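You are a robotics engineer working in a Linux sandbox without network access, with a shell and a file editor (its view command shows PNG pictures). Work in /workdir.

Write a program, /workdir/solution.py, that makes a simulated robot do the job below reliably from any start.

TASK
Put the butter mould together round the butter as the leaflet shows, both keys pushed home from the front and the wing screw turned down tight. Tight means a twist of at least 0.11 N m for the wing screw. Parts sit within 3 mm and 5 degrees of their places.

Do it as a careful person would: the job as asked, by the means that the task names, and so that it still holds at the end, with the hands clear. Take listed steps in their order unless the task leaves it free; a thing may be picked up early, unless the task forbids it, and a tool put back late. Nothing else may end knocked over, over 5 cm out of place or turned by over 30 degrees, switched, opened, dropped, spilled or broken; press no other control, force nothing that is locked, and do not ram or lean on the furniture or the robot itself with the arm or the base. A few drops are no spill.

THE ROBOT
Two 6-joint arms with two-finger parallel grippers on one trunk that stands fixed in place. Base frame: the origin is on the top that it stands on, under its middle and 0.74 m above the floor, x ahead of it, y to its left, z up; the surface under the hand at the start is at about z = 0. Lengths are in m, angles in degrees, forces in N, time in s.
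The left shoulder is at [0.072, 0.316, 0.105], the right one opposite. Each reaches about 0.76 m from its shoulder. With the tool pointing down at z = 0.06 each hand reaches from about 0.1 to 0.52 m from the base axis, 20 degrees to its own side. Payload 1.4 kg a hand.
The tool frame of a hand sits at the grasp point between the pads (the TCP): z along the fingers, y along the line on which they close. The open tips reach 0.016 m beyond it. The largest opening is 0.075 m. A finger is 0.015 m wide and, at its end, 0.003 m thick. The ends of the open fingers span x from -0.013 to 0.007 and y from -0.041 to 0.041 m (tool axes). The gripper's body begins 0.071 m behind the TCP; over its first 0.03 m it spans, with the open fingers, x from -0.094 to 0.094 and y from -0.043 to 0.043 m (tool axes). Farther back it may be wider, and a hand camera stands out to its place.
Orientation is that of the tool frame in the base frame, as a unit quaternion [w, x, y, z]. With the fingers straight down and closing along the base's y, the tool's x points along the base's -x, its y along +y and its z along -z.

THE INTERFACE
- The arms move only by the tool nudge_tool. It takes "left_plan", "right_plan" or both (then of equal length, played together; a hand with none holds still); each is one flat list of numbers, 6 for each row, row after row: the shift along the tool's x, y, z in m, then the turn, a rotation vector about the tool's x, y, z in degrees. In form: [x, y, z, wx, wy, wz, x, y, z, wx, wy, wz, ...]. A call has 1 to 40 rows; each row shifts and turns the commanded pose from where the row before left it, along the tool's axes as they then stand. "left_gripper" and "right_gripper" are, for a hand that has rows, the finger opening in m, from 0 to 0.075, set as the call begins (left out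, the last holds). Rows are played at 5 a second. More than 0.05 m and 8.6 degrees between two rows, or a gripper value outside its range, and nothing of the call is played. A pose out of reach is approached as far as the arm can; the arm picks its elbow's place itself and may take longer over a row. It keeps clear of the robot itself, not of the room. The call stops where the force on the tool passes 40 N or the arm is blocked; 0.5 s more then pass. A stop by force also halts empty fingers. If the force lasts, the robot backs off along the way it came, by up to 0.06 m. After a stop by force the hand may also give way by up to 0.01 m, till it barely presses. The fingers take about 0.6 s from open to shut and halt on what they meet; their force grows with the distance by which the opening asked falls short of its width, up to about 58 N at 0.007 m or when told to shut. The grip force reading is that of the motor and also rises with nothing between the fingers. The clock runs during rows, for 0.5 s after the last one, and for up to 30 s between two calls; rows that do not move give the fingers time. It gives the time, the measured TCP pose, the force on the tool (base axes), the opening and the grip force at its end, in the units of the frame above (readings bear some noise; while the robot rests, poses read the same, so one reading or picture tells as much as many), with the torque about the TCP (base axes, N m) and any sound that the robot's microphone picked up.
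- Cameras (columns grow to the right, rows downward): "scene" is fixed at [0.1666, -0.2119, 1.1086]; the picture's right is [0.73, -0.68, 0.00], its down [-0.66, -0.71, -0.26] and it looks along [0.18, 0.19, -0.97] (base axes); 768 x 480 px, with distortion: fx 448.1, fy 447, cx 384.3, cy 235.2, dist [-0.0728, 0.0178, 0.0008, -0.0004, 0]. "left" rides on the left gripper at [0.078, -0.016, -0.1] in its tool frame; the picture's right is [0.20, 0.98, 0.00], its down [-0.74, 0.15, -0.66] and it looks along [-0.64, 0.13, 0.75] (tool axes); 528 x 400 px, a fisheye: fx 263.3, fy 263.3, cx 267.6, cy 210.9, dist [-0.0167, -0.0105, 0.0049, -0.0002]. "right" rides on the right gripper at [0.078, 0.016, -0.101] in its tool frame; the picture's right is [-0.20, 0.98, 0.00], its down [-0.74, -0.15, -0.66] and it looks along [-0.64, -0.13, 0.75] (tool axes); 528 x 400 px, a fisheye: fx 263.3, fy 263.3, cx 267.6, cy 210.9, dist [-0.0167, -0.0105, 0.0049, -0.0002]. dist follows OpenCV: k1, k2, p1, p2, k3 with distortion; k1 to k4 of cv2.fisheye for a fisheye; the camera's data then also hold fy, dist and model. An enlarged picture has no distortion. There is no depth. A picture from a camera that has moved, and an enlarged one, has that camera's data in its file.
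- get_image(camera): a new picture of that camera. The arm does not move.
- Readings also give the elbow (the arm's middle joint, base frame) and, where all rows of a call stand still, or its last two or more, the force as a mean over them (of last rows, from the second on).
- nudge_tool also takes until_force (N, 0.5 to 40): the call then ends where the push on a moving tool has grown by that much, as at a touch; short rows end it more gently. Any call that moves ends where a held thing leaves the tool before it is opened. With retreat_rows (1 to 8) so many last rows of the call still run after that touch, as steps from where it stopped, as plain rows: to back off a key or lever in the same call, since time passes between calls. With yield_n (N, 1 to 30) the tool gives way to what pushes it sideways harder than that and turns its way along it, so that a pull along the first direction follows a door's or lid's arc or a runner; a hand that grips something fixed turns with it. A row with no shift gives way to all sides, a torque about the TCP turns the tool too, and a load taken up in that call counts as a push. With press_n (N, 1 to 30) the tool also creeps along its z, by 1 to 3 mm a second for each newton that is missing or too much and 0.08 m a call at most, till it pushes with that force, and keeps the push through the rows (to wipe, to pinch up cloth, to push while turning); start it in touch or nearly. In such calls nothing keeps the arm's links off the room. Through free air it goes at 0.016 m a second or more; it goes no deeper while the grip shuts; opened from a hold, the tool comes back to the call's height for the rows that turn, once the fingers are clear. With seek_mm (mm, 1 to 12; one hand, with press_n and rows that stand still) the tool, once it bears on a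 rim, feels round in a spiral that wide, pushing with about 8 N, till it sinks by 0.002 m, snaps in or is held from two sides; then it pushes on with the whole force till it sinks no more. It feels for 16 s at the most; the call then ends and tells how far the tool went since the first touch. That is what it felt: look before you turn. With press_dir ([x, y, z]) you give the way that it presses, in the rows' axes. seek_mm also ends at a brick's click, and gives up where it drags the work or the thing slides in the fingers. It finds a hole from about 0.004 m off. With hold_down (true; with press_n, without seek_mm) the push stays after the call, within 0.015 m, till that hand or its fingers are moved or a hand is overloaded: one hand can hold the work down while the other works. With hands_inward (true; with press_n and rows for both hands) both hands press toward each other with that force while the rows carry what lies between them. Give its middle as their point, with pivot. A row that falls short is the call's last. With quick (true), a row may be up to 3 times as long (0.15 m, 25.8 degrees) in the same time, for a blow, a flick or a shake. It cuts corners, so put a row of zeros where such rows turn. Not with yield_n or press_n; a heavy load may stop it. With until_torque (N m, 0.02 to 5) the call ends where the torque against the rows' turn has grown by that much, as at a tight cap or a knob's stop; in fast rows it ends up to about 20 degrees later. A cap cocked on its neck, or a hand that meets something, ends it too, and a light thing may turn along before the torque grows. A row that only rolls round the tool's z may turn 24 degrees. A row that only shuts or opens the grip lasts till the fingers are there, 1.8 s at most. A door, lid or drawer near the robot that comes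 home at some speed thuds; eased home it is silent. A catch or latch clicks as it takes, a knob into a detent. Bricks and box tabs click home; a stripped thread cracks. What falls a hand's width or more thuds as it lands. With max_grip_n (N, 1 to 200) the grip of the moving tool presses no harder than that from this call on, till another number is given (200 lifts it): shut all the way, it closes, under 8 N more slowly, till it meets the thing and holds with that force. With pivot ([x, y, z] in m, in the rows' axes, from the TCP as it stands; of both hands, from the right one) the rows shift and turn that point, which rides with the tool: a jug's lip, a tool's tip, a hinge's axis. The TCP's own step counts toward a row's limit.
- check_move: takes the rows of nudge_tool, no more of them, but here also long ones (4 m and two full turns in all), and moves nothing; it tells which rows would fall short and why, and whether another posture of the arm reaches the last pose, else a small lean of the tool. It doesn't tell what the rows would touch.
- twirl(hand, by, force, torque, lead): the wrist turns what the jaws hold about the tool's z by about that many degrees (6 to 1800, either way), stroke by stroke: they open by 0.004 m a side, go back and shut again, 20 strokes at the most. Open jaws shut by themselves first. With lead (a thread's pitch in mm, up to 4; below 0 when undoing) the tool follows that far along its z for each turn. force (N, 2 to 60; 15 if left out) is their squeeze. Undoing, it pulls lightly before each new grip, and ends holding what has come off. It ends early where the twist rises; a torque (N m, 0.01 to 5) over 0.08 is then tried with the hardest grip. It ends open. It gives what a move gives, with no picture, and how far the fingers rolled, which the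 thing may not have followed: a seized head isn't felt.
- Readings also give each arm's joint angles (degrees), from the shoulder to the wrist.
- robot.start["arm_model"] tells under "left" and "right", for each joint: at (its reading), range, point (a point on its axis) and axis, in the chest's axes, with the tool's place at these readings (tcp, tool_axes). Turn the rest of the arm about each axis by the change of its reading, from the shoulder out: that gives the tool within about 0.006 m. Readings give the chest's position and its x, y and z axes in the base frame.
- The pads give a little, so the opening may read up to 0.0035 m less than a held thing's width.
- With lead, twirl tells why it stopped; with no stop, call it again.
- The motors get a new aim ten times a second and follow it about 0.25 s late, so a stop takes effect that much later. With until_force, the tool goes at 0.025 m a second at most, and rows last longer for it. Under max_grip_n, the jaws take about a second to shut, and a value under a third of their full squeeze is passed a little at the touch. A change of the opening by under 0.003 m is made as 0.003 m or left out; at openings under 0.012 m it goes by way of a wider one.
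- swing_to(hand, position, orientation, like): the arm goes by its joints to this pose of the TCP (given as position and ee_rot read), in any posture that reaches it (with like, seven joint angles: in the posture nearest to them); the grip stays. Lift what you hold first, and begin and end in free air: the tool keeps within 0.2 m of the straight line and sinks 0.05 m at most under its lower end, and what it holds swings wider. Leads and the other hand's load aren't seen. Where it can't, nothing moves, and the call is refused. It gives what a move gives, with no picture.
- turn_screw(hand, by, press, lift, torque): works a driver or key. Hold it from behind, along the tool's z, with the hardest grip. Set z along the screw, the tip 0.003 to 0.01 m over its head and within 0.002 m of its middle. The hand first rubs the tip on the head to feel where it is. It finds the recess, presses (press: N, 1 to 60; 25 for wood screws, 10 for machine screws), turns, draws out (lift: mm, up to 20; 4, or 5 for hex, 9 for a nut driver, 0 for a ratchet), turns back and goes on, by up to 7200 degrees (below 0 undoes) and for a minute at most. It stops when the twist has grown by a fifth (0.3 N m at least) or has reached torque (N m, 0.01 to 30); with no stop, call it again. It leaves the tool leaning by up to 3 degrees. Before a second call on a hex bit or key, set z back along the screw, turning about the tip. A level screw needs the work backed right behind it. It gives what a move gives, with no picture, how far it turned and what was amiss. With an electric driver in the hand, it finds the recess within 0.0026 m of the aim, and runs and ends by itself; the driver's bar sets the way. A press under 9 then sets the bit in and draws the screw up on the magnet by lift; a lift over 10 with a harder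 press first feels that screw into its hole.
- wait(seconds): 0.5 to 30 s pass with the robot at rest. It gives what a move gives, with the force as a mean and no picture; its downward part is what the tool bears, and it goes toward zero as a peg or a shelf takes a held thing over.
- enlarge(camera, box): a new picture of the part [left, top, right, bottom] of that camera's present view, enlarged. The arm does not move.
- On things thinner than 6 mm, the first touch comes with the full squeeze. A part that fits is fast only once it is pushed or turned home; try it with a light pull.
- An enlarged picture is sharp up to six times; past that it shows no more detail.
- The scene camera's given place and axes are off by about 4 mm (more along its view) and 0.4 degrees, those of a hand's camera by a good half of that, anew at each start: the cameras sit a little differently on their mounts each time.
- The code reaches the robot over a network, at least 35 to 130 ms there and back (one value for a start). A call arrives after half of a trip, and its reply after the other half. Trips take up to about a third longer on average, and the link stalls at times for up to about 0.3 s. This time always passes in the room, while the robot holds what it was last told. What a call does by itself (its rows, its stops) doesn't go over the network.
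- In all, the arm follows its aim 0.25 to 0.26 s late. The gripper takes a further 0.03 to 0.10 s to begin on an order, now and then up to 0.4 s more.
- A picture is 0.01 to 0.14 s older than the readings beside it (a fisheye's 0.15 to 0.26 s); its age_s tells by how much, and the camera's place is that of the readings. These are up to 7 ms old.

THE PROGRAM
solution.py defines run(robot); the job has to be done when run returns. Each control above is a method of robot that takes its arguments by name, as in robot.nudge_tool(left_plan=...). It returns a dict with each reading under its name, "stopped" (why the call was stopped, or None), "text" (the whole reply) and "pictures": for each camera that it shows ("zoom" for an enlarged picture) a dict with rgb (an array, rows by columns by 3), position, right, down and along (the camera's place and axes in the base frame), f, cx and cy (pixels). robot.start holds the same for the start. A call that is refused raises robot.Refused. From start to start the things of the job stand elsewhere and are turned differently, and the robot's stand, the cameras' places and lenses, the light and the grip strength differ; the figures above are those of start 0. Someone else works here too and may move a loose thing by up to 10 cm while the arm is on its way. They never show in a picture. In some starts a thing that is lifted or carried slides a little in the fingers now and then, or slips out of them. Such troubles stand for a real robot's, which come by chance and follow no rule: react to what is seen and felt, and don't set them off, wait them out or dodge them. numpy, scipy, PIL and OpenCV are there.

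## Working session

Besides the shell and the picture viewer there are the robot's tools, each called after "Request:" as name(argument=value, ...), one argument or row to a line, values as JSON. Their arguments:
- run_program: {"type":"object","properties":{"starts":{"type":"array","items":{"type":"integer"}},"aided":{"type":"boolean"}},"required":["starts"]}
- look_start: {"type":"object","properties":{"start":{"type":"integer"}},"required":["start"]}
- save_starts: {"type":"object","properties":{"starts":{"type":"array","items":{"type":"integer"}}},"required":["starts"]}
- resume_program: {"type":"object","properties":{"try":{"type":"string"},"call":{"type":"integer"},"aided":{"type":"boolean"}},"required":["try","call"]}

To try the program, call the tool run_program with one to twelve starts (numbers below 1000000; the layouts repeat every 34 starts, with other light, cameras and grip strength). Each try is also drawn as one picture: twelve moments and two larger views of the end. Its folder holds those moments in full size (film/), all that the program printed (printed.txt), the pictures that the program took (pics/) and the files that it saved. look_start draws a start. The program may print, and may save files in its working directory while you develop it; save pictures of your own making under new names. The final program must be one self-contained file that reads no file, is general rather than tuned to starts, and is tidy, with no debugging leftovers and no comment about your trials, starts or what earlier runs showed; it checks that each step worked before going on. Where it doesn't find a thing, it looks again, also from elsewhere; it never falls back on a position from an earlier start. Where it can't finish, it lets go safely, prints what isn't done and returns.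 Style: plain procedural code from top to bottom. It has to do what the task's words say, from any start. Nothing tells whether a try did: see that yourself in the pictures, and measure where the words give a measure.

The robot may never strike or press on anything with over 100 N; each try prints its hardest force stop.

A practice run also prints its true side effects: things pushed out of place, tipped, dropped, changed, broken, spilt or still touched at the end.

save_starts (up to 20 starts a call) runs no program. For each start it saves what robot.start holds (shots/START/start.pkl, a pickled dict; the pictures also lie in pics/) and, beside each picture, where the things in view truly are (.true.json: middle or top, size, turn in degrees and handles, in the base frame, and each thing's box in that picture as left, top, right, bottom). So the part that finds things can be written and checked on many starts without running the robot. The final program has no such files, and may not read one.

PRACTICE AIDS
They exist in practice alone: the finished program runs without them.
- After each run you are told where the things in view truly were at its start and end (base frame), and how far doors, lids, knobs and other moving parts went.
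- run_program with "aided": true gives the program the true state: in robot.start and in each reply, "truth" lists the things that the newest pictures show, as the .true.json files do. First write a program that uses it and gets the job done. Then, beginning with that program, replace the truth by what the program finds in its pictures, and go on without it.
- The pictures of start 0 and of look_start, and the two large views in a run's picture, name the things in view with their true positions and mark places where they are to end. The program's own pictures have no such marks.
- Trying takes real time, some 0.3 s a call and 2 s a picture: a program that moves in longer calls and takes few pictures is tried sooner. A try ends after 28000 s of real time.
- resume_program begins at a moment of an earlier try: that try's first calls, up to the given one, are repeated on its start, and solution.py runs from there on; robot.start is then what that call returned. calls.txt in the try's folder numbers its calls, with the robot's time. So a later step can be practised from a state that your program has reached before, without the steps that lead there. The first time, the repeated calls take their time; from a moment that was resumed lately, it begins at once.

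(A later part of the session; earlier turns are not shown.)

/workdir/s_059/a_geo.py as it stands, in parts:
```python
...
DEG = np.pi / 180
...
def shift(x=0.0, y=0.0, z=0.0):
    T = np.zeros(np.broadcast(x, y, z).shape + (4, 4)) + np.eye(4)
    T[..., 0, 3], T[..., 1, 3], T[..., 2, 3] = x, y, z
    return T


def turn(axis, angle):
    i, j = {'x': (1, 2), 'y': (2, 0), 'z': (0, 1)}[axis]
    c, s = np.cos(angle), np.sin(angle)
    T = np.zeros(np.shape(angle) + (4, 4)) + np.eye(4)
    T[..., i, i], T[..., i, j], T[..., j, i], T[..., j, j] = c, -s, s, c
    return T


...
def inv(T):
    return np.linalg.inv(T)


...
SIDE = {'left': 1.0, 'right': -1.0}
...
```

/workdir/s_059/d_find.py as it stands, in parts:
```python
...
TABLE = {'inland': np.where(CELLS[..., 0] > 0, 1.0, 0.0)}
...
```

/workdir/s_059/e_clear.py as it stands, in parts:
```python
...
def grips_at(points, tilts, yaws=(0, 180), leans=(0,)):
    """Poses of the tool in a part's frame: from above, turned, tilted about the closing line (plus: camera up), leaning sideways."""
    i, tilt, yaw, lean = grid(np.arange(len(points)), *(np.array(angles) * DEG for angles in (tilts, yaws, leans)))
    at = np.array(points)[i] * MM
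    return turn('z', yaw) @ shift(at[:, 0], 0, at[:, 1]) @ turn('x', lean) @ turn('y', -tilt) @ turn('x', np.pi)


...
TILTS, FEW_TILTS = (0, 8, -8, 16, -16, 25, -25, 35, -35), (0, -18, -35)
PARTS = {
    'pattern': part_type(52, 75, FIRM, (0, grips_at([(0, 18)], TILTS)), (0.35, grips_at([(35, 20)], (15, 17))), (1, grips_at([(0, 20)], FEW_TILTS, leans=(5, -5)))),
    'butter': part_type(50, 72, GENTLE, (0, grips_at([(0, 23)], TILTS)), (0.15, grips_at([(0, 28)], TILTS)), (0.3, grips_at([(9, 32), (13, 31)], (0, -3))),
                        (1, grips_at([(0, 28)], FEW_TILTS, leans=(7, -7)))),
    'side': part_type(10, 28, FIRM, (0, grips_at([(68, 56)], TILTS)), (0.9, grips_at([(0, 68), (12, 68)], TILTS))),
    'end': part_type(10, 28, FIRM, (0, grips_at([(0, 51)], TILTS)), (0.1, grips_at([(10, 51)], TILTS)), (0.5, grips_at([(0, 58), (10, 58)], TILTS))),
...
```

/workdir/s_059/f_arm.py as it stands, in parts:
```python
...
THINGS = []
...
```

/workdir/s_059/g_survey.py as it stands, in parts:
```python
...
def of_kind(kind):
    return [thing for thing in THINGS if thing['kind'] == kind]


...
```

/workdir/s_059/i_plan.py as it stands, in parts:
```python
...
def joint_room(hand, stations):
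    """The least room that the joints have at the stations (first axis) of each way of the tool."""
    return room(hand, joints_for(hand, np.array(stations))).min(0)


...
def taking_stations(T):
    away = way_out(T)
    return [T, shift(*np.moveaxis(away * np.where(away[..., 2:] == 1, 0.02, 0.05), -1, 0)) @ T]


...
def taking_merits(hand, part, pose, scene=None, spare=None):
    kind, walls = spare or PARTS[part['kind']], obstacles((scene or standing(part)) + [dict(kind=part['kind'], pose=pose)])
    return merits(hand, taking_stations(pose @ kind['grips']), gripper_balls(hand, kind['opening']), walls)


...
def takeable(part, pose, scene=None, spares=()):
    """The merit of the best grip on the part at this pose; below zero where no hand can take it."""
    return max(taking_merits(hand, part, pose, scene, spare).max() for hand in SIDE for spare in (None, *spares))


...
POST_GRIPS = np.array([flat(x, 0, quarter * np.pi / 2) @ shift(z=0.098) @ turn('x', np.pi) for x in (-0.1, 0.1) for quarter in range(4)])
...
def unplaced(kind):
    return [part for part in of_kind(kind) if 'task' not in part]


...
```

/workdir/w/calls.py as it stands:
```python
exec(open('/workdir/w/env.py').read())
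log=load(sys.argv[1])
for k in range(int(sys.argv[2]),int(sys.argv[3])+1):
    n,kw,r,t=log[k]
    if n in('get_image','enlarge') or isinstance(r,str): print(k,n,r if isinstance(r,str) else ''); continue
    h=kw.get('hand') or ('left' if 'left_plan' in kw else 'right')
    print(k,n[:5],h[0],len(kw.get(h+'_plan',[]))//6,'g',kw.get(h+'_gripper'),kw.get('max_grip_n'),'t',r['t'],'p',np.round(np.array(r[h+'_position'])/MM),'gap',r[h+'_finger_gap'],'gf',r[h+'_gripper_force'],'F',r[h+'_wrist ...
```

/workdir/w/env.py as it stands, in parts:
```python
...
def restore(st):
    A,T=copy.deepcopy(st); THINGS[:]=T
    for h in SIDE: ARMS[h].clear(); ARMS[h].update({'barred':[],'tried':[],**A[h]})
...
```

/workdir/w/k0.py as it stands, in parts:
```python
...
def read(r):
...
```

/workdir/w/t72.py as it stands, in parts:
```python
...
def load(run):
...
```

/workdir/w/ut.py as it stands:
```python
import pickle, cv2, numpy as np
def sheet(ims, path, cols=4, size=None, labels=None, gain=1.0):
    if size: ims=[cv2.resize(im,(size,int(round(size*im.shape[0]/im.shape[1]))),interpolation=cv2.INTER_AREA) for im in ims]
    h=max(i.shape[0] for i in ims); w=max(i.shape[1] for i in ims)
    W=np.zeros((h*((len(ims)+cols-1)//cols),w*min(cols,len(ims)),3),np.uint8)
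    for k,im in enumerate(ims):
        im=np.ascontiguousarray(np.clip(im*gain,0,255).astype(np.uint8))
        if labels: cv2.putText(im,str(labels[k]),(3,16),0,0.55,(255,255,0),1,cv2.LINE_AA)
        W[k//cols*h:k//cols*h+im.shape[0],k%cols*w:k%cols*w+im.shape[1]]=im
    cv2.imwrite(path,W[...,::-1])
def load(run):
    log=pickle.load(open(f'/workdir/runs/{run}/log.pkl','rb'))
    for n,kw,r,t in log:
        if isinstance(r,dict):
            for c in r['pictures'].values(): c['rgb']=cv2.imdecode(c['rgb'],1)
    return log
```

```bash
cd /workdir; grep -n "" runs/060_start29/trace.txt | sed -n '/STEP front side/,$p' | cut -d: -f2- | cut -c1-190 | head -60; echo; cut -c1-600 runs/060_start33/trace.txt | head -12
```

```text
 339 STEP front side
 339 push side (501.0,574.1,5.0,-69.0)
 345   look l side m0.77/170 w0.82 shift [-1.7  0.2 -3.9]
 348   look l side m0.72/153 w0.81 shift [-1.   0.6 -0.4]
 352 inspect side
 356   look l side m0.59/291 w0.74 shift [  4.1  23.6 -26.1]
 356 found_at_home False
 368   fallen_near side [446. 552.  25.] 0.13 None
 368 search side
 410   found None 12
 410 TROUBLE refind the side cannot be found
 410 STEP recover++
 410 found_at_home False
 424   fallen_near side [446. 552.  25.] 0.13 None
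 424 search side
 466   found None 12
 466 TROUBLE refind the side cannot be found
 466 STEP recover+++
 466 found_at_home False
 480   fallen_near side [446. 552.  25.] 0.13 None
 480 search side
 522   found None 12
 522 TROUBLE refind the side cannot be found
 522 STEP recover++++
 522 found_at_home False
 536   fallen_near side [446. 552.  25.] 0.13 None
 536 search side
 578   found None 12
 578 TROUBLE refind the side cannot be found
 578 STEP recover+++++
 578 found_at_home False
 592   fallen_near side [446. 552.  25.] 0.13 None
 592 search side
 634   found None 12
 634 TROUBLE refind the side cannot be found
 634 STEP recover++++++
 634 found_at_home False
 648   fallen_near side [446. 552.  25.] 0.13 None
 648 search side
 690   found None 12
 690 TROUBLE refind the side cannot be found
 690 STEP recover+++++++
 690 found_at_home False
 704   fallen_near side [446. 552.  25.] 0.13 None
 704 search side
 746   found None 12
 746 TROUBLE refind the side cannot be found
 746 STEP recover++++++++
 746 found_at_home False
 760   fallen_near side [446. 552.  25.] 0.13 None
 760 search side
 802   found None 12
 802 TROUBLE refind the side cannot be found
 802 STEP recover+++++++++

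   7 mount [-2.17  0.21  2.21 -0.05  0.03 -0.05]
  12 mount [-2.13 -0.37  4.71 -0.07  0.03  0.17]
  38 lettering 0.137
  38 survey leaflet(594.0,-150.0,0.0,-91.0)0.00 base(590.8,273.8,0.0,-94.0)0.82 rack(378.3,512.0,0.0,-104.3)0.82 bar(361.6,161.8,0.0,-156.7)0.88 butter(352.0,-7.9,5.0,-41.9)0.73 pattern(129.9,80.7,0.0,-65.1)0.88 press(383.0,-170.3,0.0,-117.6)0.79 end(299.4,532.1,5.0,-104.3)0.00 end(338.2,522.2,5.0,-104.3)0.00 side(377.0,512.3,5.0,-104.3)0.00 side(415.8,502.4,5.0,-104.3)0.00 slab(348.9,-20.0,0.0,86.6)0.92 screw(346.3,307.3,20.7,178.8)0.81 key(209.8,-27.3,0.0,-171.4)0.86 key(223.8,-255.8,0.0,116.2)0.83 [-0.62 -0.86 -0.23  0.18 -0.32  2.94] [-0.94 -0.07  0.44  2.55 -1.46  0.98]
  38 STEP pattern block
  38 TROUBLE arrange_base there is no site where the base can be worked on
  38 STEP recover
  38 STEP pattern block+
  38 TROUBLE arrange_base there is no site where the base can be worked on
  38 STEP recover+
  38 STEP pattern block++
  38 TROUBLE arrange_base there is no site where the base can be worked on
```

```bash
cd /workdir; sed -n '210,325p' s/i_plan.py
```

```text
FOOTPRINT = np.transpose(grid(np.linspace(-0.123, 0.123, 11), np.linspace(-0.069, 0.069, 7), [0.0]))


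def done(task):
    return any(thing.get('task') == task['name'] for thing in THINGS)


def unplaced(kind):
    return [part for part in of_kind(kind) if 'task' not in part]


def mould_at(pose, task):
    """The mould as it stands when this step begins."""
    earlier = STEPS[:[other is task for other in STEPS].index(True)]
    return [dict(kind='base', pose=pose)] + [dict(kind=other['kind'], pose=pose @ other['places'][0]) for other in earlier]


def fitting_grips(hand, task):
    """Which grips keep the gripper clear of the mould at this step."""
    walls = obstacles(mould_at(UPRIGHT, task))[len(FIXTURES):]
    balls, T = releasing_balls(hand, task['kind']), np.array(placing_stations(UPRIGHT, task, PARTS[task['kind']]['grips']))[:, 0]
    return PARTS[task['kind']]['final'] & ((distance(walls, apply(T, balls[:, :3])) - balls[:, 3]).min((0, 2)) > 3 * MM)


def turning_poses(hand, mould, angles):
    """Poses of the upright tool over the screw, turned by these angles from the middle of the wrist's range."""
    x, y = mould[..., 0, 3], mould[..., 1, 3]
    return flat(x, y, np.arctan2(ROOT[hand][1] - y, ROOT[hand][0] - x) + angles) @ shift(z=0.154) @ turn('x', np.pi)


def turning_room(hand, mould):
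    return joint_room(hand, [turning_poses(hand, mould, angle * DEG) for angle in range(-90, 91, 45)])


def tightness(spare, least=2.8 * DEG):
    return np.where(spare > least, (np.maximum(8 - spare / DEG, 0) / 4)**2, np.inf)


def site_costs(poses):
    """How awkward the work would be with the base at each of these poses; infinite where a step could not be done."""
    cost = tightness(np.maximum(*(turning_room(hand, poses) for hand in SIDE)), -2 * DEG)
    for task in [task for task in STEPS[-2::-1] + STEPS[-1:] if not done(task)]:
        kind, alive = task['kind'], np.flatnonzero(cost < 30)
        best = np.full(len(poses), np.inf)
        for hand in SIDE:
            fitting = fitting_grips(hand, task)
            direct = np.mean([taking_merits(hand, part, part['pose'])[fitting] > 0 for part in unplaced(kind)] or [fitting[fitting]], 0)
            for chunk in np.array_split(alive, len(alive) // 300 + 1):
                q = joints_for(hand, np.array(placing_stations(poses[chunk, None, None], task, PARTS[kind]['grips'][fitting])))
                spare = room(hand, q).min(0)
                if kind in ('pattern', 'butter'):
                    wrist = apply(inv(poses[chunk, None, None]) @ links(hand, np.nan_to_num(q[0]))[3], ARM_BALLS[3][:, :3])
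                    spare[(distance(WALLS['base'], wrist) - ARM_BALLS[3][:, 3]).min(-1) < 5 * MM] = -1
                each = tightness(spare).min(1) + PARTS[kind]['awkward'][fitting] + 0.6 * (1 - direct)
                best[chunk] = np.minimum(best[chunk], each.min(1, initial=np.inf))
        cost += best
    return cost


def workable(pose, task):
    """Whether a whole arm keeps clear at this step, with the base at this pose."""
    stations = placing_stations(pose, task, PARTS[task['kind']]['grips'][PARTS[task['kind']]['final']])
    return any(merits(hand, stations, releasing_balls(hand, task['kind']), obstacles(mould_at(pose, task)), 2.8 * DEG).max() > 0 for hand in SIDE)


def loose_parts():
    return [thing for thing in standing() if thing['kind'] in PARTS and thing['kind'] != 'butter' and 'on' not in thing]


def plan_base(base):
    """The way of the base to a good site, as a list of (pose, number of the hand and grip that moves it there)."""
    at = base['pose'][:2, 3]
    steps = [np.arange(np.ceil((low - v) / 0.02), (high - v) / 0.02) for v, low, high in zip(at, (0.17, -0.36), (0.58, 0.44))] + [np.arange(36)]
    i, j, k = grid(*steps)
    poses = flat(at[0] + 0.02 * i, at[1] + 0.02 * j, yaw_of(base['pose']) + 10 * DEG * k)
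    start, loose = np.argmin(np.abs(i) + np.abs(j) + k), loose_parts()
    charts = np.dstack([free_chart(standing(*group_of(base), *loose))] + [chart_of([part]) for part in loose]).transpose(2, 0, 1)
    least = np.hstack([[on_map(chart, apply(chunk, FOOTPRINT)).min(1) for chart in charts] for chunk in np.array_split(poses, 20)])
    fixed, free = least[0], least[1:]
    open_poses = np.flatnonzero(fixed >= min(0.012, fixed[start]))
    usable = np.zeros((16, len(poses)), bool)
    usable[:, open_poses] = [joint_room(hand, [poses[open_poses] @ grip]) > 5 * DEG for hand in SIDE for grip in POST_GRIPS]
    toll = 0.05 + 0.4 * np.clip(1 - fixed / 0.03, 0, 1) + 0.4 * np.clip(1 - free / 0.025, 0, 1).sum(0)
    nodes = np.arange(17 * len(poses), dtype=np.int32).reshape(17, -1)  # a row for each grip, and a last one for the base by itself
    grip, pose = np.nonzero(usable)
    edges = [(nodes[grip, pose], nodes[16, pose], np.full(len(pose), 0.5, np.float32))]
    for move in np.transpose(grid(*[(-1, 0, 1)] * 3))[:13]:
        to = np.roll(nodes[0].reshape([len(axis) for axis in steps]), -move, (0, 1, 2)).ravel()
        grip, pose = np.nonzero(usable & usable[:, to] & (np.abs(i[to] - i) + np.abs(j[to] - j) < 3))
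        edges.append((nodes[grip, pose], nodes[grip, to[pose]], np.float32((toll + toll[to])[pose] * norm(move) / 2)))
    a, b, weight = (np.concatenate(column) for column in zip(*edges))
    far, before = dijkstra(coo_matrix((weight, (a, b)), (nodes.size,) * 2).tocsr(), False, nodes[16, start], True)
    total = far[-len(poses):] + 3 * np.clip(1 - fixed / 0.05, 0, 1) + np.array([part.get('berth', 2) for part in loose]) @ np.clip(1 - free / 0.06, 0, 1)
    total[np.isfinite(total)] += site_costs(poses[np.isfinite(total)])
    sites = (k for k in np.argsort(total)[:200] if np.isfinite(total[k]) and all(done(task) or workable(poses[k], task) for task in STEPS))
    site = next(sites, None)
    if site is None:
        raise Trouble('there is no site where the base can be worked on')
    node, way = nodes[16, site], []
    while before[node] >= 0:
        if node < nodes[16, 0]:
            way.insert(0, (poses[node % len(poses)], node // len(poses)))
        node = before[node]
    return way


def in_the_way(base, way):
    """A loose part that the base would touch on this way, or put out of the hands' reach."""
    poses = np.array([pose for pose, _ in way])
    for part in loose_parts():
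        task = next(task for task in STEPS[::-1] if task['kind'] == part['kind'])
        moulds = [thing for x, y in disc(0.012, corners=4) for thing in mould_at(shift(x, y) @ poses[-1], task)]
        shut_in = takeable(part, part['pose'], standing(part, *group_of(base)) + moulds) < 0
        touched = on_map(chart_of([part]), apply(poses, FOOTPRINT)).min() < 0.012
        if (shut_in or touched) and (takeable(part, part['pose']) > 0 or choose_push(part)):
            return part
```

```bash
cd /workdir; python3 w/raw.py 060_start29:343 060_start29:347 060_start29:354 060_start29:356 060_start29:359 060_start29:363; python3 w/calls.py 060_start29 339 353; sed -n '75,209p' s/i_plan.py
```

```text
339 enlarge 
340 swing r 0 g None None t 508.5 p [223. 154. 201.] gap 0.0745 gf 0.0 F [0.8, 5.3, 2.3] 
341 nudge r 18 g None None t 512.7 p [ 227. -374.  247.] gap 0.0745 gf 0.1 F [4.1, 1.5, 4.0] 
342 swing l 0 g None None t 513.5 p [223. 378. 245.] gap 0.0277 gf 0.1 F [1.3, -0.5, -0.1] 
343 nudge l 19 g 0.0 None t 517.9 p [508. 500. 158.] gap 0.0 gf 41.3 F [-2.7, -0.7, -0.5] 
344 get_image 
345 enlarge 
346 nudge l 7 g None None t 520.5 p [525. 506. 116.] gap 0.0 gf 41.7 F [-1.9, -0.6, 1.2] 
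347 get_image 
348 enlarge 
349 nudge l 8 g None None t 523.1 p [542. 515.  75.] gap 0.0 gf 41.7 F [5.1, 3.6, 2.8] 
350 nudge l 1 g None None t 523.9 p [542. 515.  74.] gap 0.0 gf 41.8 F [-0.7, 1.1, 1.3] 
351 nudge l 13 g None None t 527.0 p [482. 491.  81.] gap 0.0 gf 41.4 F [5.9, 3.4, 0.8] 
352 nudge l 5 g None None t 528.6 p [462. 481. 128.] gap 0.0 gf 41.7 F [-2.6, -0.7, -4.8] 
353 swing l 0 g None None t 529.5 p [462. 481. 128.] gap 0.0 gf 41.8 F [0.7, 0.4, -3.0] 
def free_spots(part, keep_out, attitude=None):
    """Poses where the part can be set down for a while, and how welcome each is; butter stays on its slab or the pattern block if it can."""
    x, y, yaw = grid(np.arange(0.16, 0.55, 0.025), np.arange(-0.45, 0.5, 0.025), np.arange(0, 360, 30) * DEG)
    rest = resting(part['kind'], attitude if attitude is not None else LYING_SCREW if part['kind'] == 'screw' else UPRIGHT)
    half = apply(rest, SHAPES[part['kind']]['corners']).max(0)[:2]
    points = apply(flat(x, y, yaw), np.c_[np.transpose(grid(np.linspace(-1, 1, 7), (-1, 0, 1))) * half, np.zeros(21)])
    free = on_map(free_chart(standing(part) + keep_out), points).min(1)
    poses, welcome = (flat(x, y, yaw) @ rest)[free > 0.03], 6 * free[free > 0.03]
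    if part['kind'] == 'butter':
        along, yaw = grid((-0.03, 0, 0.03), np.arange(0, 180, 15) * DEG)
        clean = [slab['pose'] @ flat(along, 0, yaw) @ shift(z=0.005) for slab in of_kind('slab')]
        clean += [block['pose'] @ flat(0, 0, yaw[:12]) @ shift(z=0.012) for block in of_kind('pattern') if 'on' in block]
        poses = np.concatenate([shift(z=-0.005) @ poses] + clean)
        welcome = np.r_[welcome - 5, np.zeros(len(poses) - len(welcome))]
    return poses, welcome


def choose_grip(part, onward):
    """The hand and the grip with which the part can go straight to its place, or None."""
    kind = PARTS[part['kind']]
    take = np.array([taking_merits(hand, part, part['pose']) for hand in SIDE])
    worth = np.where(np.minimum(take, onward) > 0, take / 2 + onward - kind['awkward'], -9)
    hand, grip = np.unravel_index(worth.argmax(), worth.shape)
    return (list(SIDE)[hand], kind['grips'][grip]) if worth.max() > -9 else None


def spot_for_load(hand):
    """A free spot where the hand can set its load down with the grip it has, and how far above it the fingers have to stay."""
    part = ARMS[hand]['load']
    for rise in (0, 0.006, 0.012, 0.024):
        for attitude in (None, *FALLEN[part['kind']]):
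            poses, welcome = free_spots(part, [], attitude)
            stations = taking_stations(shift(z=rise) @ poses @ inv(ARMS[hand]['held']))
            merit = merits(hand, stations, gripper_balls(hand, ARMS[hand]['gap'] + 0.007), obstacles(standing()))
            if merit.max(initial=-1) > 0:
                return poses[np.where(merit > 0, merit + welcome - norm(poses[:, :2, 3] - tool(hand)[:2, 3]), -99).argmax()], rise
    raise Trouble(f"there is no free spot for the {part['kind']}")


def choose_relay(part, onward, keep_out=()):
    """A hand, a grip and a free spot from which the part gets to its place in one more move, else in two."""
    kind = PARTS[part['kind']]
    poses, welcome = free_spots(part, list(keep_out))
    take = np.array([taking_merits(hand, part, part['pose']) for hand in SIDE])
    spare = np.minimum(np.stack([joint_room(hand, taking_stations(poses[:, None] @ kind['grips'])) for hand in SIDE], 1) / (8 * DEG), 1.3)
    first, last = np.where(take > 0, spare, -1).max((1, 2)), np.where(onward > 0, spare, -1).max((1, 2))
    between = np.minimum(spare, np.minimum(spare, (last + np.minimum(welcome, 0))[:, None, None]).max(0, initial=-1)).max((1, 2))
    worth = np.minimum(first, np.maximum(last, 0.2 * between)) + welcome - 0.5 * norm(poses[:, :2, 3] - part['pose'][:2, 3])
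    moved = np.abs(poses - part['pose']).max((1, 2)) > 0.02
    options, direct = [], 0
    for k in [k for k in np.argsort(-worth) if first[k] > 0.4 and moved[k] and max(last[k], between[k]) > 0.4][:600]:
        there = np.array([taking_merits(hand, part, poses[k]) for hand in SIDE])
        both = np.where(np.minimum(take, there) > 0, np.minimum(take, there) - kind['awkward'], -9)
        hand, grip = np.unravel_index(both.argmax(), both.shape)
        if both.max() > -9:
            options.append((worth[k] + both.max() + 2 * np.where(onward > 0, there, 0).max(), list(SIDE)[hand], kind['grips'][grip], poses[k]))
            direct += np.minimum(onward, there).max() > 0
        if direct > 20:
            break
    if not options:
        raise Trouble(f"no hand can take the {part['kind']} to a free spot")
    return max(options, key=lambda option: option[0])[1:]


def push_spots(part, points, way):
    """Where fingertips can begin to move a part this way, each with its cost: behind its foot, else on its flat top or behind its upper corners."""
    own, middle, top = WALLS[part['kind']] @ inv(part['pose']), middle_of(part), points[:, 2].max()
    foot, crest = points[points[:, 2] < points[:, 2].min() + 0.013], points[points[:, 2] > top - 0.008]
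    aims = [(0, np.r_[foot[:, :2].mean(0), foot[:, 2].min() + 0.005])]
    if 'on' in part:
        aims += [(2, crest.mean(0) + share * (crest[norm(crest - crest.mean(0)).argmax()] - crest.mean(0)) - 0.004 * UP) for share in (-0.85, 0, 0.85)]
    lines = [(cost, aim - np.arange(0, 0.2, 0.002)[:, None] * way) for cost, aim in aims]
    spots = [(cost, line[np.argmax(distance(own, line) > 0.017)]) for cost, line in lines]
    return spots + [(3, np.r_[middle[:2], top + 0.006])] * int(top - points[:, 2].min() < 0.017 and part['kind'] != 'key')


def choose_push(part):
    """For a part that no hand can take: a hand, the pose of its shut fingers at the part, how far they bear down, and the shift that frees it; or None."""
    others, points, options = obstacles(standing(part)), apply(part['pose'], SHAPES[part['kind']]['points'][::7]), []
    least = np.clip(distance(others, points) - 0.003, -1, np.clip(distance(others, points).min() - 0.0015, -0.002, 0.01))
    for heading in np.arange(0, 360, 15) * DEG:
        way = turn('z', yaw_of(part['pose']) + heading)[:3, 0]
        for length in (0.03, 0.06, 0.1, 0.15):
            swept = points + np.linspace(0.02, length, 6)[:, None, None] * way
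            if np.any(distance(others, swept) < least) or on_map(TABLE['inland'], swept).min() < 0.03:
                break
            after = min(takeable(part, shift(*share * length * way) @ part['pose'], None, spare_grips(part)) for share in (0.7, 1))
            falls_free = 'on' in part and distance(others, (middle_of(part) + length * way) * (1, 1, 0)) > 0.02
            for hand, (cost, spot) in product(SIDE, push_spots(part, points, way) if after > 0 or falls_free else ()):
                tips = shift(*spot) @ turn('z', yaw_of(part['pose']) + heading + np.arange(4) * np.pi / 2) @ turn('x', np.pi)
                T, balls = (leaning(hand, tips, np.arange(-40, 45, 8) * DEG) @ shift(z=-0.016)).reshape(-1, 4, 4), gripper_balls(hand, 0)
                merit = np.minimum(merits(hand, taking_stations(T), balls, obstacles(standing())),
                                   merits(hand, [shift(*share * (length + 0.012) * way) @ T for share in (0.5, 1)], balls, others))
                worth = merit + after - cost + T[:, 2, 2] * -3 + np.cos(4 * heading) - 8 * length
                options += [(worth[k], hand, T[k], 0.013 * (cost == 3), (length + 0.012) * way) for k in np.flatnonzero(merit > 0)]
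    return max(options, key=lambda option: option[0])[1:] if options else None


def choose_meeting(giver, kind, grip, width, onward):
    """Where in the air the other hand can take over a part that is held with this grip: worth, the part's pose and that hand's grip."""
    taker, rng, grips = OTHER[giver], np.random.default_rng(0), PARTS[kind]['grips']
    giving, taking = gripper_balls(giver, width + 0.012), gripper_balls(taker, PARTS[kind]['opening'])
    apart = np.min([gap_between(apply(grips @ shift(z=-a), taking[:, :3]), taking[:, 3], apply(grip @ shift(z=-b), giving[:, :3]), giving[:, 3])
                    for a, b in ((0, 0), (0.025, 0), (0, 0.025))], 0)
    poses = shift(*rng.uniform((0.25, -0.12, 0.17), (0.42, 0.12, 0.3), (12000, 3)).T)
    poses[:, :3, :3] = Rotation.from_quat(rng.normal(size=(len(poses), 4))).as_matrix()
    poses = poses[joint_room(giver, [poses @ grip @ shift(z=-back) for back in (0, 0.07)]) > 8 * DEG]
    spare = joint_room(taker, [poses[:, None] @ grips @ shift(z=-back) for back in (0, 0.1)])
    worth = np.minimum(spare / (15 * DEG), 1) + np.minimum(apart / 0.02, 1.5) + 2 * (onward[list(SIDE).index(taker)] > 0) - PARTS[kind]['awkward']
    worth[(spare < 6 * DEG) | (apart < 0.012) | ~PARTS[kind]['final']] = -9
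    walls = obstacles(standing())
    for i, k in zip(*np.unravel_index(np.argsort(-worth, None)[:min(200, np.sum(worth > -9))], worth.shape)):
        q, theirs = joints_for(giver, poses[i] @ grip), joints_for(taker, poses[i] @ grips[k] @ shift(z=np.array((0, -0.1))))
        clear = min(clearance(giver, q, giving, walls, 0.05), clearance(taker, theirs, taking, walls, 0.05).min())
        if clear > 0.03 and gap_between(*arm_balls(links(taker, theirs), taking), *arm_balls(links(giver, q), giving)).min() > 0.012:
            return worth[i, k], poses[i], grips[k]
    return -9, None, None


def choose_spare(part, onward):
    """For a fallen part: a hand, a grip and its kind with which it can be taken and passed to the other hand; or None."""
    options = []
    for hand in SIDE:
        for spare in spare_grips(part):
            merit = taking_merits(hand, part, part['pose'], None, spare)
            worth = merit - spare['awkward'] - 2 * (part['pose'] @ spare['grips'])[:, 2, 2]
            for k in [k for k in np.argsort(-worth) if merit[k] > 0][:10]:
                meeting = choose_meeting(hand, part['kind'], spare['grips'][k], spare['width'], onward)[0]
                options += [(worth[k] + meeting, hand, spare['grips'][k], spare)] * int(meeting > -9)
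    return max(options, key=lambda option: option[0])[1:] if options else None


# ---------------------------------------------------------------- choosing where the base stands, and its way there

POST_GRIPS = np.array([flat(x, 0, quarter * np.pi / 2) @ shift(z=0.098) @ turn('x', np.pi) for x in (-0.1, 0.1) for quarter in range(4)])
```

View /workdir/w/a.png

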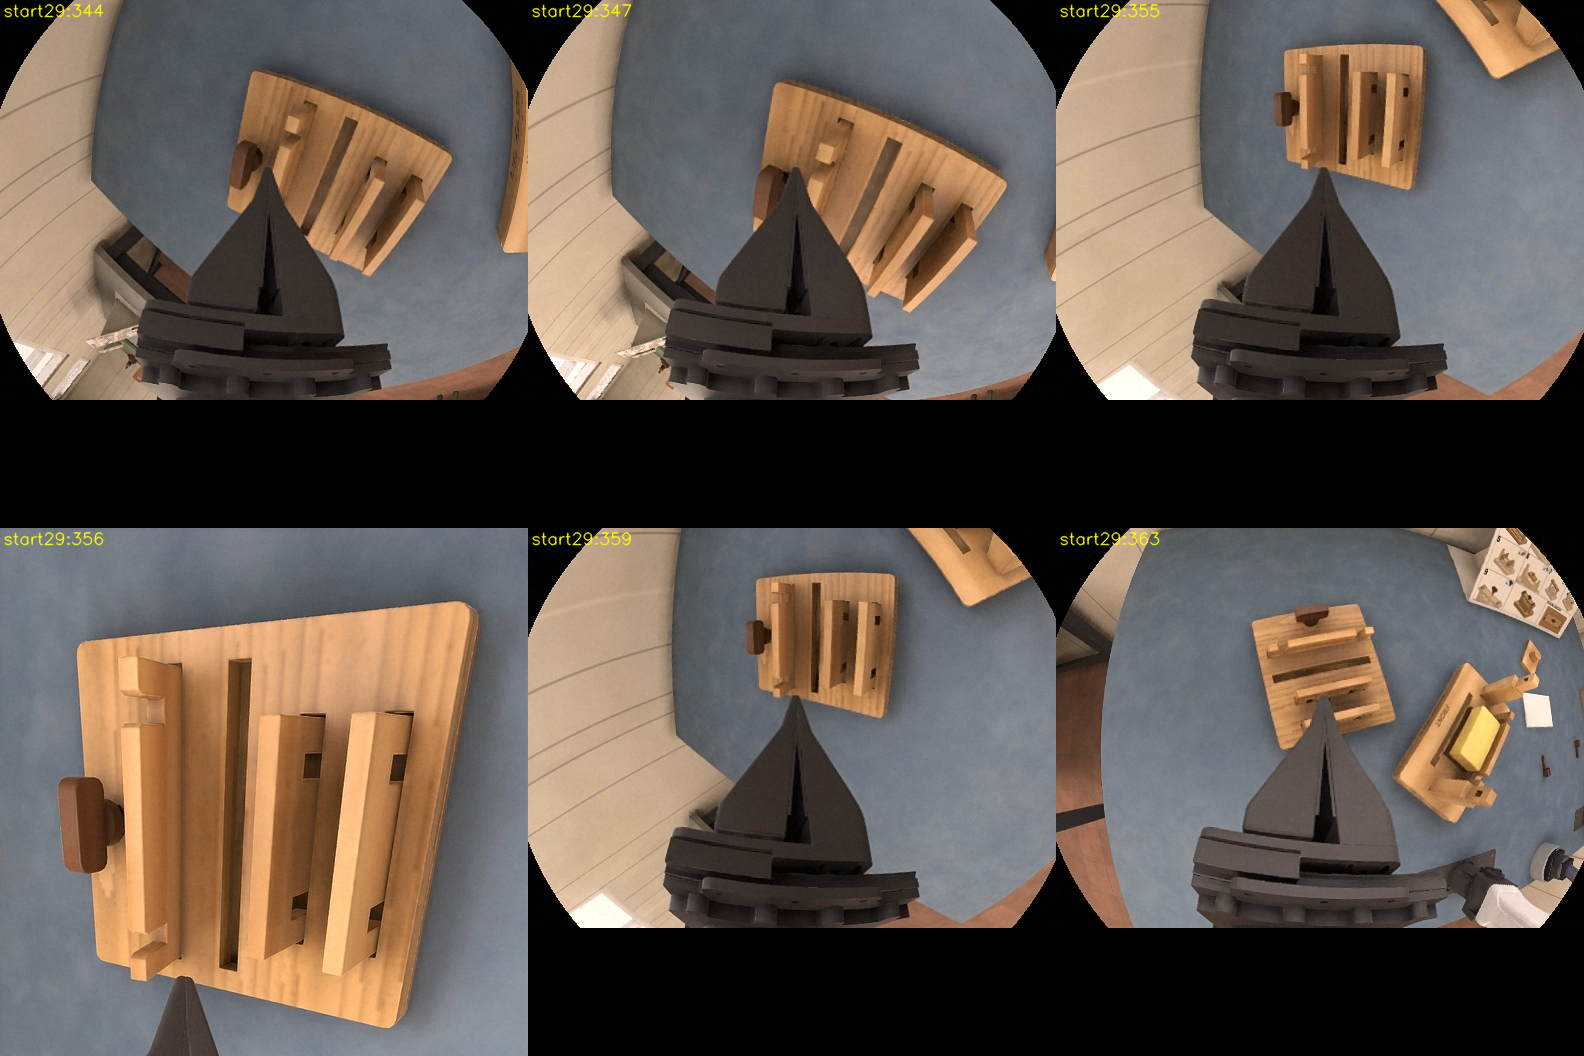

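```bash
cd /workdir; cat > w/t86.py <<'E'
exec(open('/workdir/w/env.py').read())
def at_mark(run,mark):
    M,T=pickle.load(open(f'/workdir/runs/{run}/marks.pkl','rb')); TABLE.update(T); restore(M[mark][1])
def lean_grips(points,tilts,lean,pivot):
    g=grips_at(points,tilts); 
    return np.concatenate([shift(z=pivot)@turn('x',s*lean*DEG)@shift(z=-pivot)@g for s in (1,-1)])
at_mark('060_start29','front side')
part=unplaced('side')[0]
for lean in (0,3,5,7,10,13):
    sp=dict(PARTS['side'],grips=lean_grips([(68,56)],TILTS,lean,0.04))
    r=joint_room('left',taking_stations(part['pose']@sp['grips']))
    print(lean,'room',np.nanmax(r)/DEG,'merit',taking_merits('left',part,part['pose'],None,sp).max())
for p in unplaced('end')+of_kind('screw'): print(p['kind'],takeable(p,p['pose']))
at_mark('060_start33','pattern block')
base=of_kind('base')[0]
for tilt in (0,-12,-20,-30,-38):
    G=POST_GRIPS@turn('y',tilt*DEG)
    print(tilt,[np.round(joint_room(h,[base['pose']@G])/DEG) for h in SIDE])
print(grips_at([(0,0)],(-20,))[0], (turn('x',np.pi)@turn('y',-20*DEG)))
# margins on all layouts
import os
seen={}
for d in sorted(os.listdir('runs'),reverse=True):
    if not os.path.exists(f'runs/{d}/marks.pkl') or int(d[:3])<48: continue
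    lay=int(d.split('start')[1])%34
    if lay in seen: continue
    try: at_mark(d,'pattern block')
    except Exception as e: continue
    seen[lay]=d; out=[]
    for p in THINGS:
        if p['kind'] in PARTS:
            k=PARTS[p['kind']]
            r=max(np.nanmax(np.where(taking_merits(h,p,p['pose'])>0,joint_room(h,taking_stations(p['pose']@k['grips'])),-1)) for h in SIDE)/DEG
            if r<8: out.append(f"{p['kind']}:{r:.0f}")
    b=of_kind('base')[0]; r=max(np.nanmax(np.nan_to_num(joint_room(h,[b['pose']@POST_GRIPS]),nan=-1)) for h in SIDE)/DEG
    print(lay,d,f'base {r:.0f}',*out)
E
python3 w/t86.py 2>&1 | grep -v Warn
```

```text
0 room -1.5125682654809764 merit -1.0
3 room 3.116726123146177 merit -1.0
5 room 5.156126395156522 merit 2.254941004042885
7 room 6.878935711618959 merit 2.4367151650247667
10 room 9.109851166461354 merit 2.6181973415049127
13 room 11.030849436831128 merit 2.5795732140541077
end 3.0
end 3.0
screw 2.3726367130875587
0 [array([-57., -57., -57., -57., -57., -57., -57., -57.]), array([-57., -57., -57., -57., -57., -57., -57., -57.])]
-12 [array([-57., -57., -57., -57., -57., -57., -57., -57.]), array([-57., -57., -57., -57., -57., -57., -57., -57.])]
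-20 [array([-57., -57., -57., -57., -57., -57., -57., -57.]), array([-57., -57., -57., -57., -57., -57., -57., -57.])]
-30 [array([-57., -57., -57.,   5., -57., -57., -57.,   6.]), array([-57., -57., -57., -57., -57., -57., -57., -57.])]
-38 [array([-57., -57., -57.,  12., -57., -57., -57.,  13.]), array([-57., -57., -57., -57., -57., -57., -57., -57.])]
[[ 0.94  0.   -0.34  0.  ]
 [ 0.   -1.   -0.    0.  ]
 [-0.34  0.   -0.94  0.  ]
 [ 0.    0.    0.    1.  ]] [[ 0.94  0.   -0.34  0.  ]
 [-0.   -1.   -0.    0.  ]
 [-0.34  0.   -0.94  0.  ]
 [ 0.    0.    0.    1.  ]]
33 060_start33 base -57
32 060_start32 base 18
31 060_start31 base 7
30 060_start30 base 17
29 060_start29 base 18 side:-57
28 060_start28 base 8
27 060_start27 base 13
26 060_start26 base 12 side:8
25 060_start25 base 19
23 056_start91 base 14 pattern:-57
22 056_start90 base 20 pattern:-57
21 056_start89 base 17
20 056_start88 base 20
19 056_start87 base 15
18 056_start86 base 14
17 056_start85 base 22
16 056_start84 base 21
15 056_start83 base 10
14 056_start82 base 17
13 053_start81 base 19
12 053_start80 base 15
11 053_start79 base 20
10 053_start78 base 21 key:-57
8 053_start76 base 15
6 053_start74 base 17
5 053_start73 base 15
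```

```bash
cd /workdir; cat > w/t87.py <<'E'
exec(open('/workdir/w/env.py').read())
for tilt in (0,-35):
    grip=grips_at([(0,20)],(tilt,),(0,),(7,))[0]
    held = turn('x', np.arcsin(grip[2, 1] * (abs(grip[2, 1]) < 0.5))) @ inv(grip)
    print(inv(held)[:3,1], grip[:3,1])
E
python3 w/t87.py; grep -n "def turn" -A10 s/a_geo.py; grep -n "def screw_motion" -A10 s/a_geo.py; grep -h " pick .*lean [^0]" runs/0[3-6]*/trace.txt | wc -l; grep -A14 " pick .*lean [^0]" runs/0[4-6]*/trace.txt | grep "pick\|| load" | cut -c1-170 | head -20; grep -n "\['grips'\]" s/*.py | cut -c1-170
```

```text
[ 0.   -0.97 -0.24] [ 0.   -0.99 -0.12]
[-0.07 -0.97 -0.22] [ 0.   -0.99 -0.12]
22:def turn(axis, angle):
23-    i, j = {'x': (1, 2), 'y': (2, 0), 'z': (0, 1)}[axis]
24-    c, s = np.cos(angle), np.sin(angle)
25-    T = np.zeros(np.shape(angle) + (4, 4)) + np.eye(4)
26-    T[..., i, i], T[..., i, j], T[..., j, i], T[..., j, j] = c, -s, s, c
27-    return T
28-
29-
30-def flat(x, y, yaw):
31-    return shift(x, y) @ turn('z', yaw)
32-
38:def screw_motion(twist):
39-    """The pose that a twist (three shifts, three turns) leads to."""
40-    angle, W = max(norm(twist[3:]), 1e-6), skew(twist[3:])
41-    a, b, c = np.sin(angle) / angle, (1 - np.cos(angle)) / angle**2, (angle - np.sin(angle)) / angle**3
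42-    T = shift(*(np.eye(3) + b * W + c * W @ W) @ twist[:3])
43-    T[:3, :3] += a * W + b * W @ W
44-    return T
45-
46-
47-def step_of(T):
48-    """The shift and the rotation vector of a pose."""
24
runs/040_start0/trace.txt:1068 pick right key (385.6,33.6,7.0,52.0) grip [12. 14.  4.] tilt 0 lean 90 SPARE 9 up [ 1. -0.  0.]
runs/040_start0/trace.txt-1087   look r | load m0.68/279 slip [-2.1  1.4 -0. ] [0.1 0.1 0.2]
runs/040_start0/trace.txt-1091   look r | load m0.71/279 slip [-1.9  1.2 -0. ] [-0.   0.1  0.4]
runs/040_start0/trace.txt-1106   look l | load m0.70/353 slip [ 3.3 -9.7  4.5] [-116.2  -21.4 -115.8]
runs/040_start0/trace.txt-1110   look l base m0.80/264 w0.64 shift [-3.2  3.3 -3.1] | load m0.68/351 off [ -3.2 -56.5  12.2] [ 0.8  0.5 -0.1]
runs/040_start22/trace.txt: 627 pick left side (280.2,227.8,5.0,1.2) grip [-38. -12.  32.] tilt 0 lean 90 SPARE 64 up [ 0. -1.  0.]
runs/040_start22/trace.txt- 643   look l | load m0.84/479 slip [-0.1  1.4  0.4] [ 0.  -0.5  0.2]
runs/040_start22/trace.txt- 647   look l | load m0.85/486 slip [0.1 1.4 0.5] [-0.1 -0.5  0.4]
runs/040_start22/trace.txt- 665   look r | load m0.72/131 slip [41.6 23.3 32.2] [ -15.9 -119.4  119.4]
runs/040_start22/trace.txt- 669   look r base m0.71/902 w0.62 shift [-1.5 11.1 -0.3] | load m0.74/135 off [ -9.7 -20.6 151.4] [-13.7   8.1  -0.3]
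runs/040_start22/trace.txt: 707 pick left side (334.3,436.6,23.9,93.1) grip [35. 12. 32.] tilt 0 lean -90 SPARE 64 up [0. 1. 0.]
runs/040_start22/trace.txt- 722   look l | load m0.65/439 slip [-0.3  1.2 -0.9] [ 0.1 -0.9 -1. ]
runs/040_start22/trace.txt- 726   look l | load m0.59/439 slip [-0.3  2.4 -0.3] [ 0.2 -0.6 -2.1]
runs/040_start22/trace.txt- 744   look r | load m0.72/134 slip [101.8 -42.7  32. ] [-90.    0.1   0. ]
runs/040_start22/trace.txt- 748   look r | load m0.75/137 slip [101.9 -42.8  31.9] [-90.    0.1   0.1]
runs/040_start22/trace.txt- 753 pick right side (485.0,-125.0,0.0,90.0) grip [-68.   0.  56.] tilt 0 lean 0  up [0. 0. 1.]
runs/040_start4/trace.txt: 463 pick left end (337.5,460.0,22.9,-123.7) grip [-45. -12.  28.] tilt 0 lean -90 SPARE 56 up [-0. -1.  0.]
runs/040_start4/trace.txt- 479   look l | load m0.81/507 slip [-0.3 -0.4  0.2] [ 0.  -0.1  0.1]
runs/040_start4/trace.txt- 483   look l | load m0.83/504 slip [-0.3 -0.4  0.2] [ 0.  -0.1  0.2]
runs/040_start4/trace.txt- 501   look r | load m0.68/303 slip [-27.3  30.4  28.1] [ 87.1 -26.7 -26.1]
s/i_plan.py:43:    return merits(hand, taking_stations(pose @ kind['grips']), gripper_balls(hand, kind['opening']), walls)
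s/i_plan.py:63:    return np.where(kind['final'], [placing_merits(hand, part, base, task, kind['grips']).max(0) for hand in SIDE], -1)
s/i_plan.py:98:    return (list(SIDE)[hand], kind['grips'][grip]) if worth.max() > -9 else None
s/i_plan.py:119:    spare = np.minimum(np.stack([joint_room(hand, taking_stations(poses[:, None] @ kind['grips'])) for hand in SIDE], 1) / (8 * DEG), 1.3)
s/i_plan.py:130:            options.append((worth[k] + both.max() + 2 * np.where(onward > 0, there, 0).max(), list(SIDE)[hand], kind['grips'][grip], poses[k]))
s/i_plan.py:175:    taker, rng, grips = OTHER[giver], np.random.default_rng(0), PARTS[kind]['grips']
s/i_plan.py:200:            worth = merit - spare['awkward'] - 2 * (part['pose'] @ spare['grips'])[:, 2, 2]
s/i_plan.py:202:                meeting = choose_meeting(hand, part['kind'], spare['grips'][k], spare['width'], onward)[0]
s/i_plan.py:203:                options += [(worth[k] + meeting, hand, spare['grips'][k], spare)] * int(meeting > -9)
s/i_plan.py:230:    balls, T = releasing_balls(hand, task['kind']), np.array(placing_stations(UPRIGHT, task, PARTS[task['kind']]['grips']))[:, 0]
s/i_plan.py:258:                q = joints_for(hand, np.array(placing_stations(poses[chunk, None, None], task, PARTS[kind]['grips'][fitting])))
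s/i_plan.py:271:    stations = placing_stations(pose, task, PARTS[task['kind']]['grips'][PARTS[task['kind']]['final']])
s/j_moves.py:328:        balls, grips = gripper_balls(hand, 0), PARTS['key']['grips'][PARTS['key']['final']]
s/j_moves.py:562:            relay(part, np.ones((2, len(PARTS[part['kind']]['grips']))), [dict(kind='base', pose=pose) for pose, _ in way])
```

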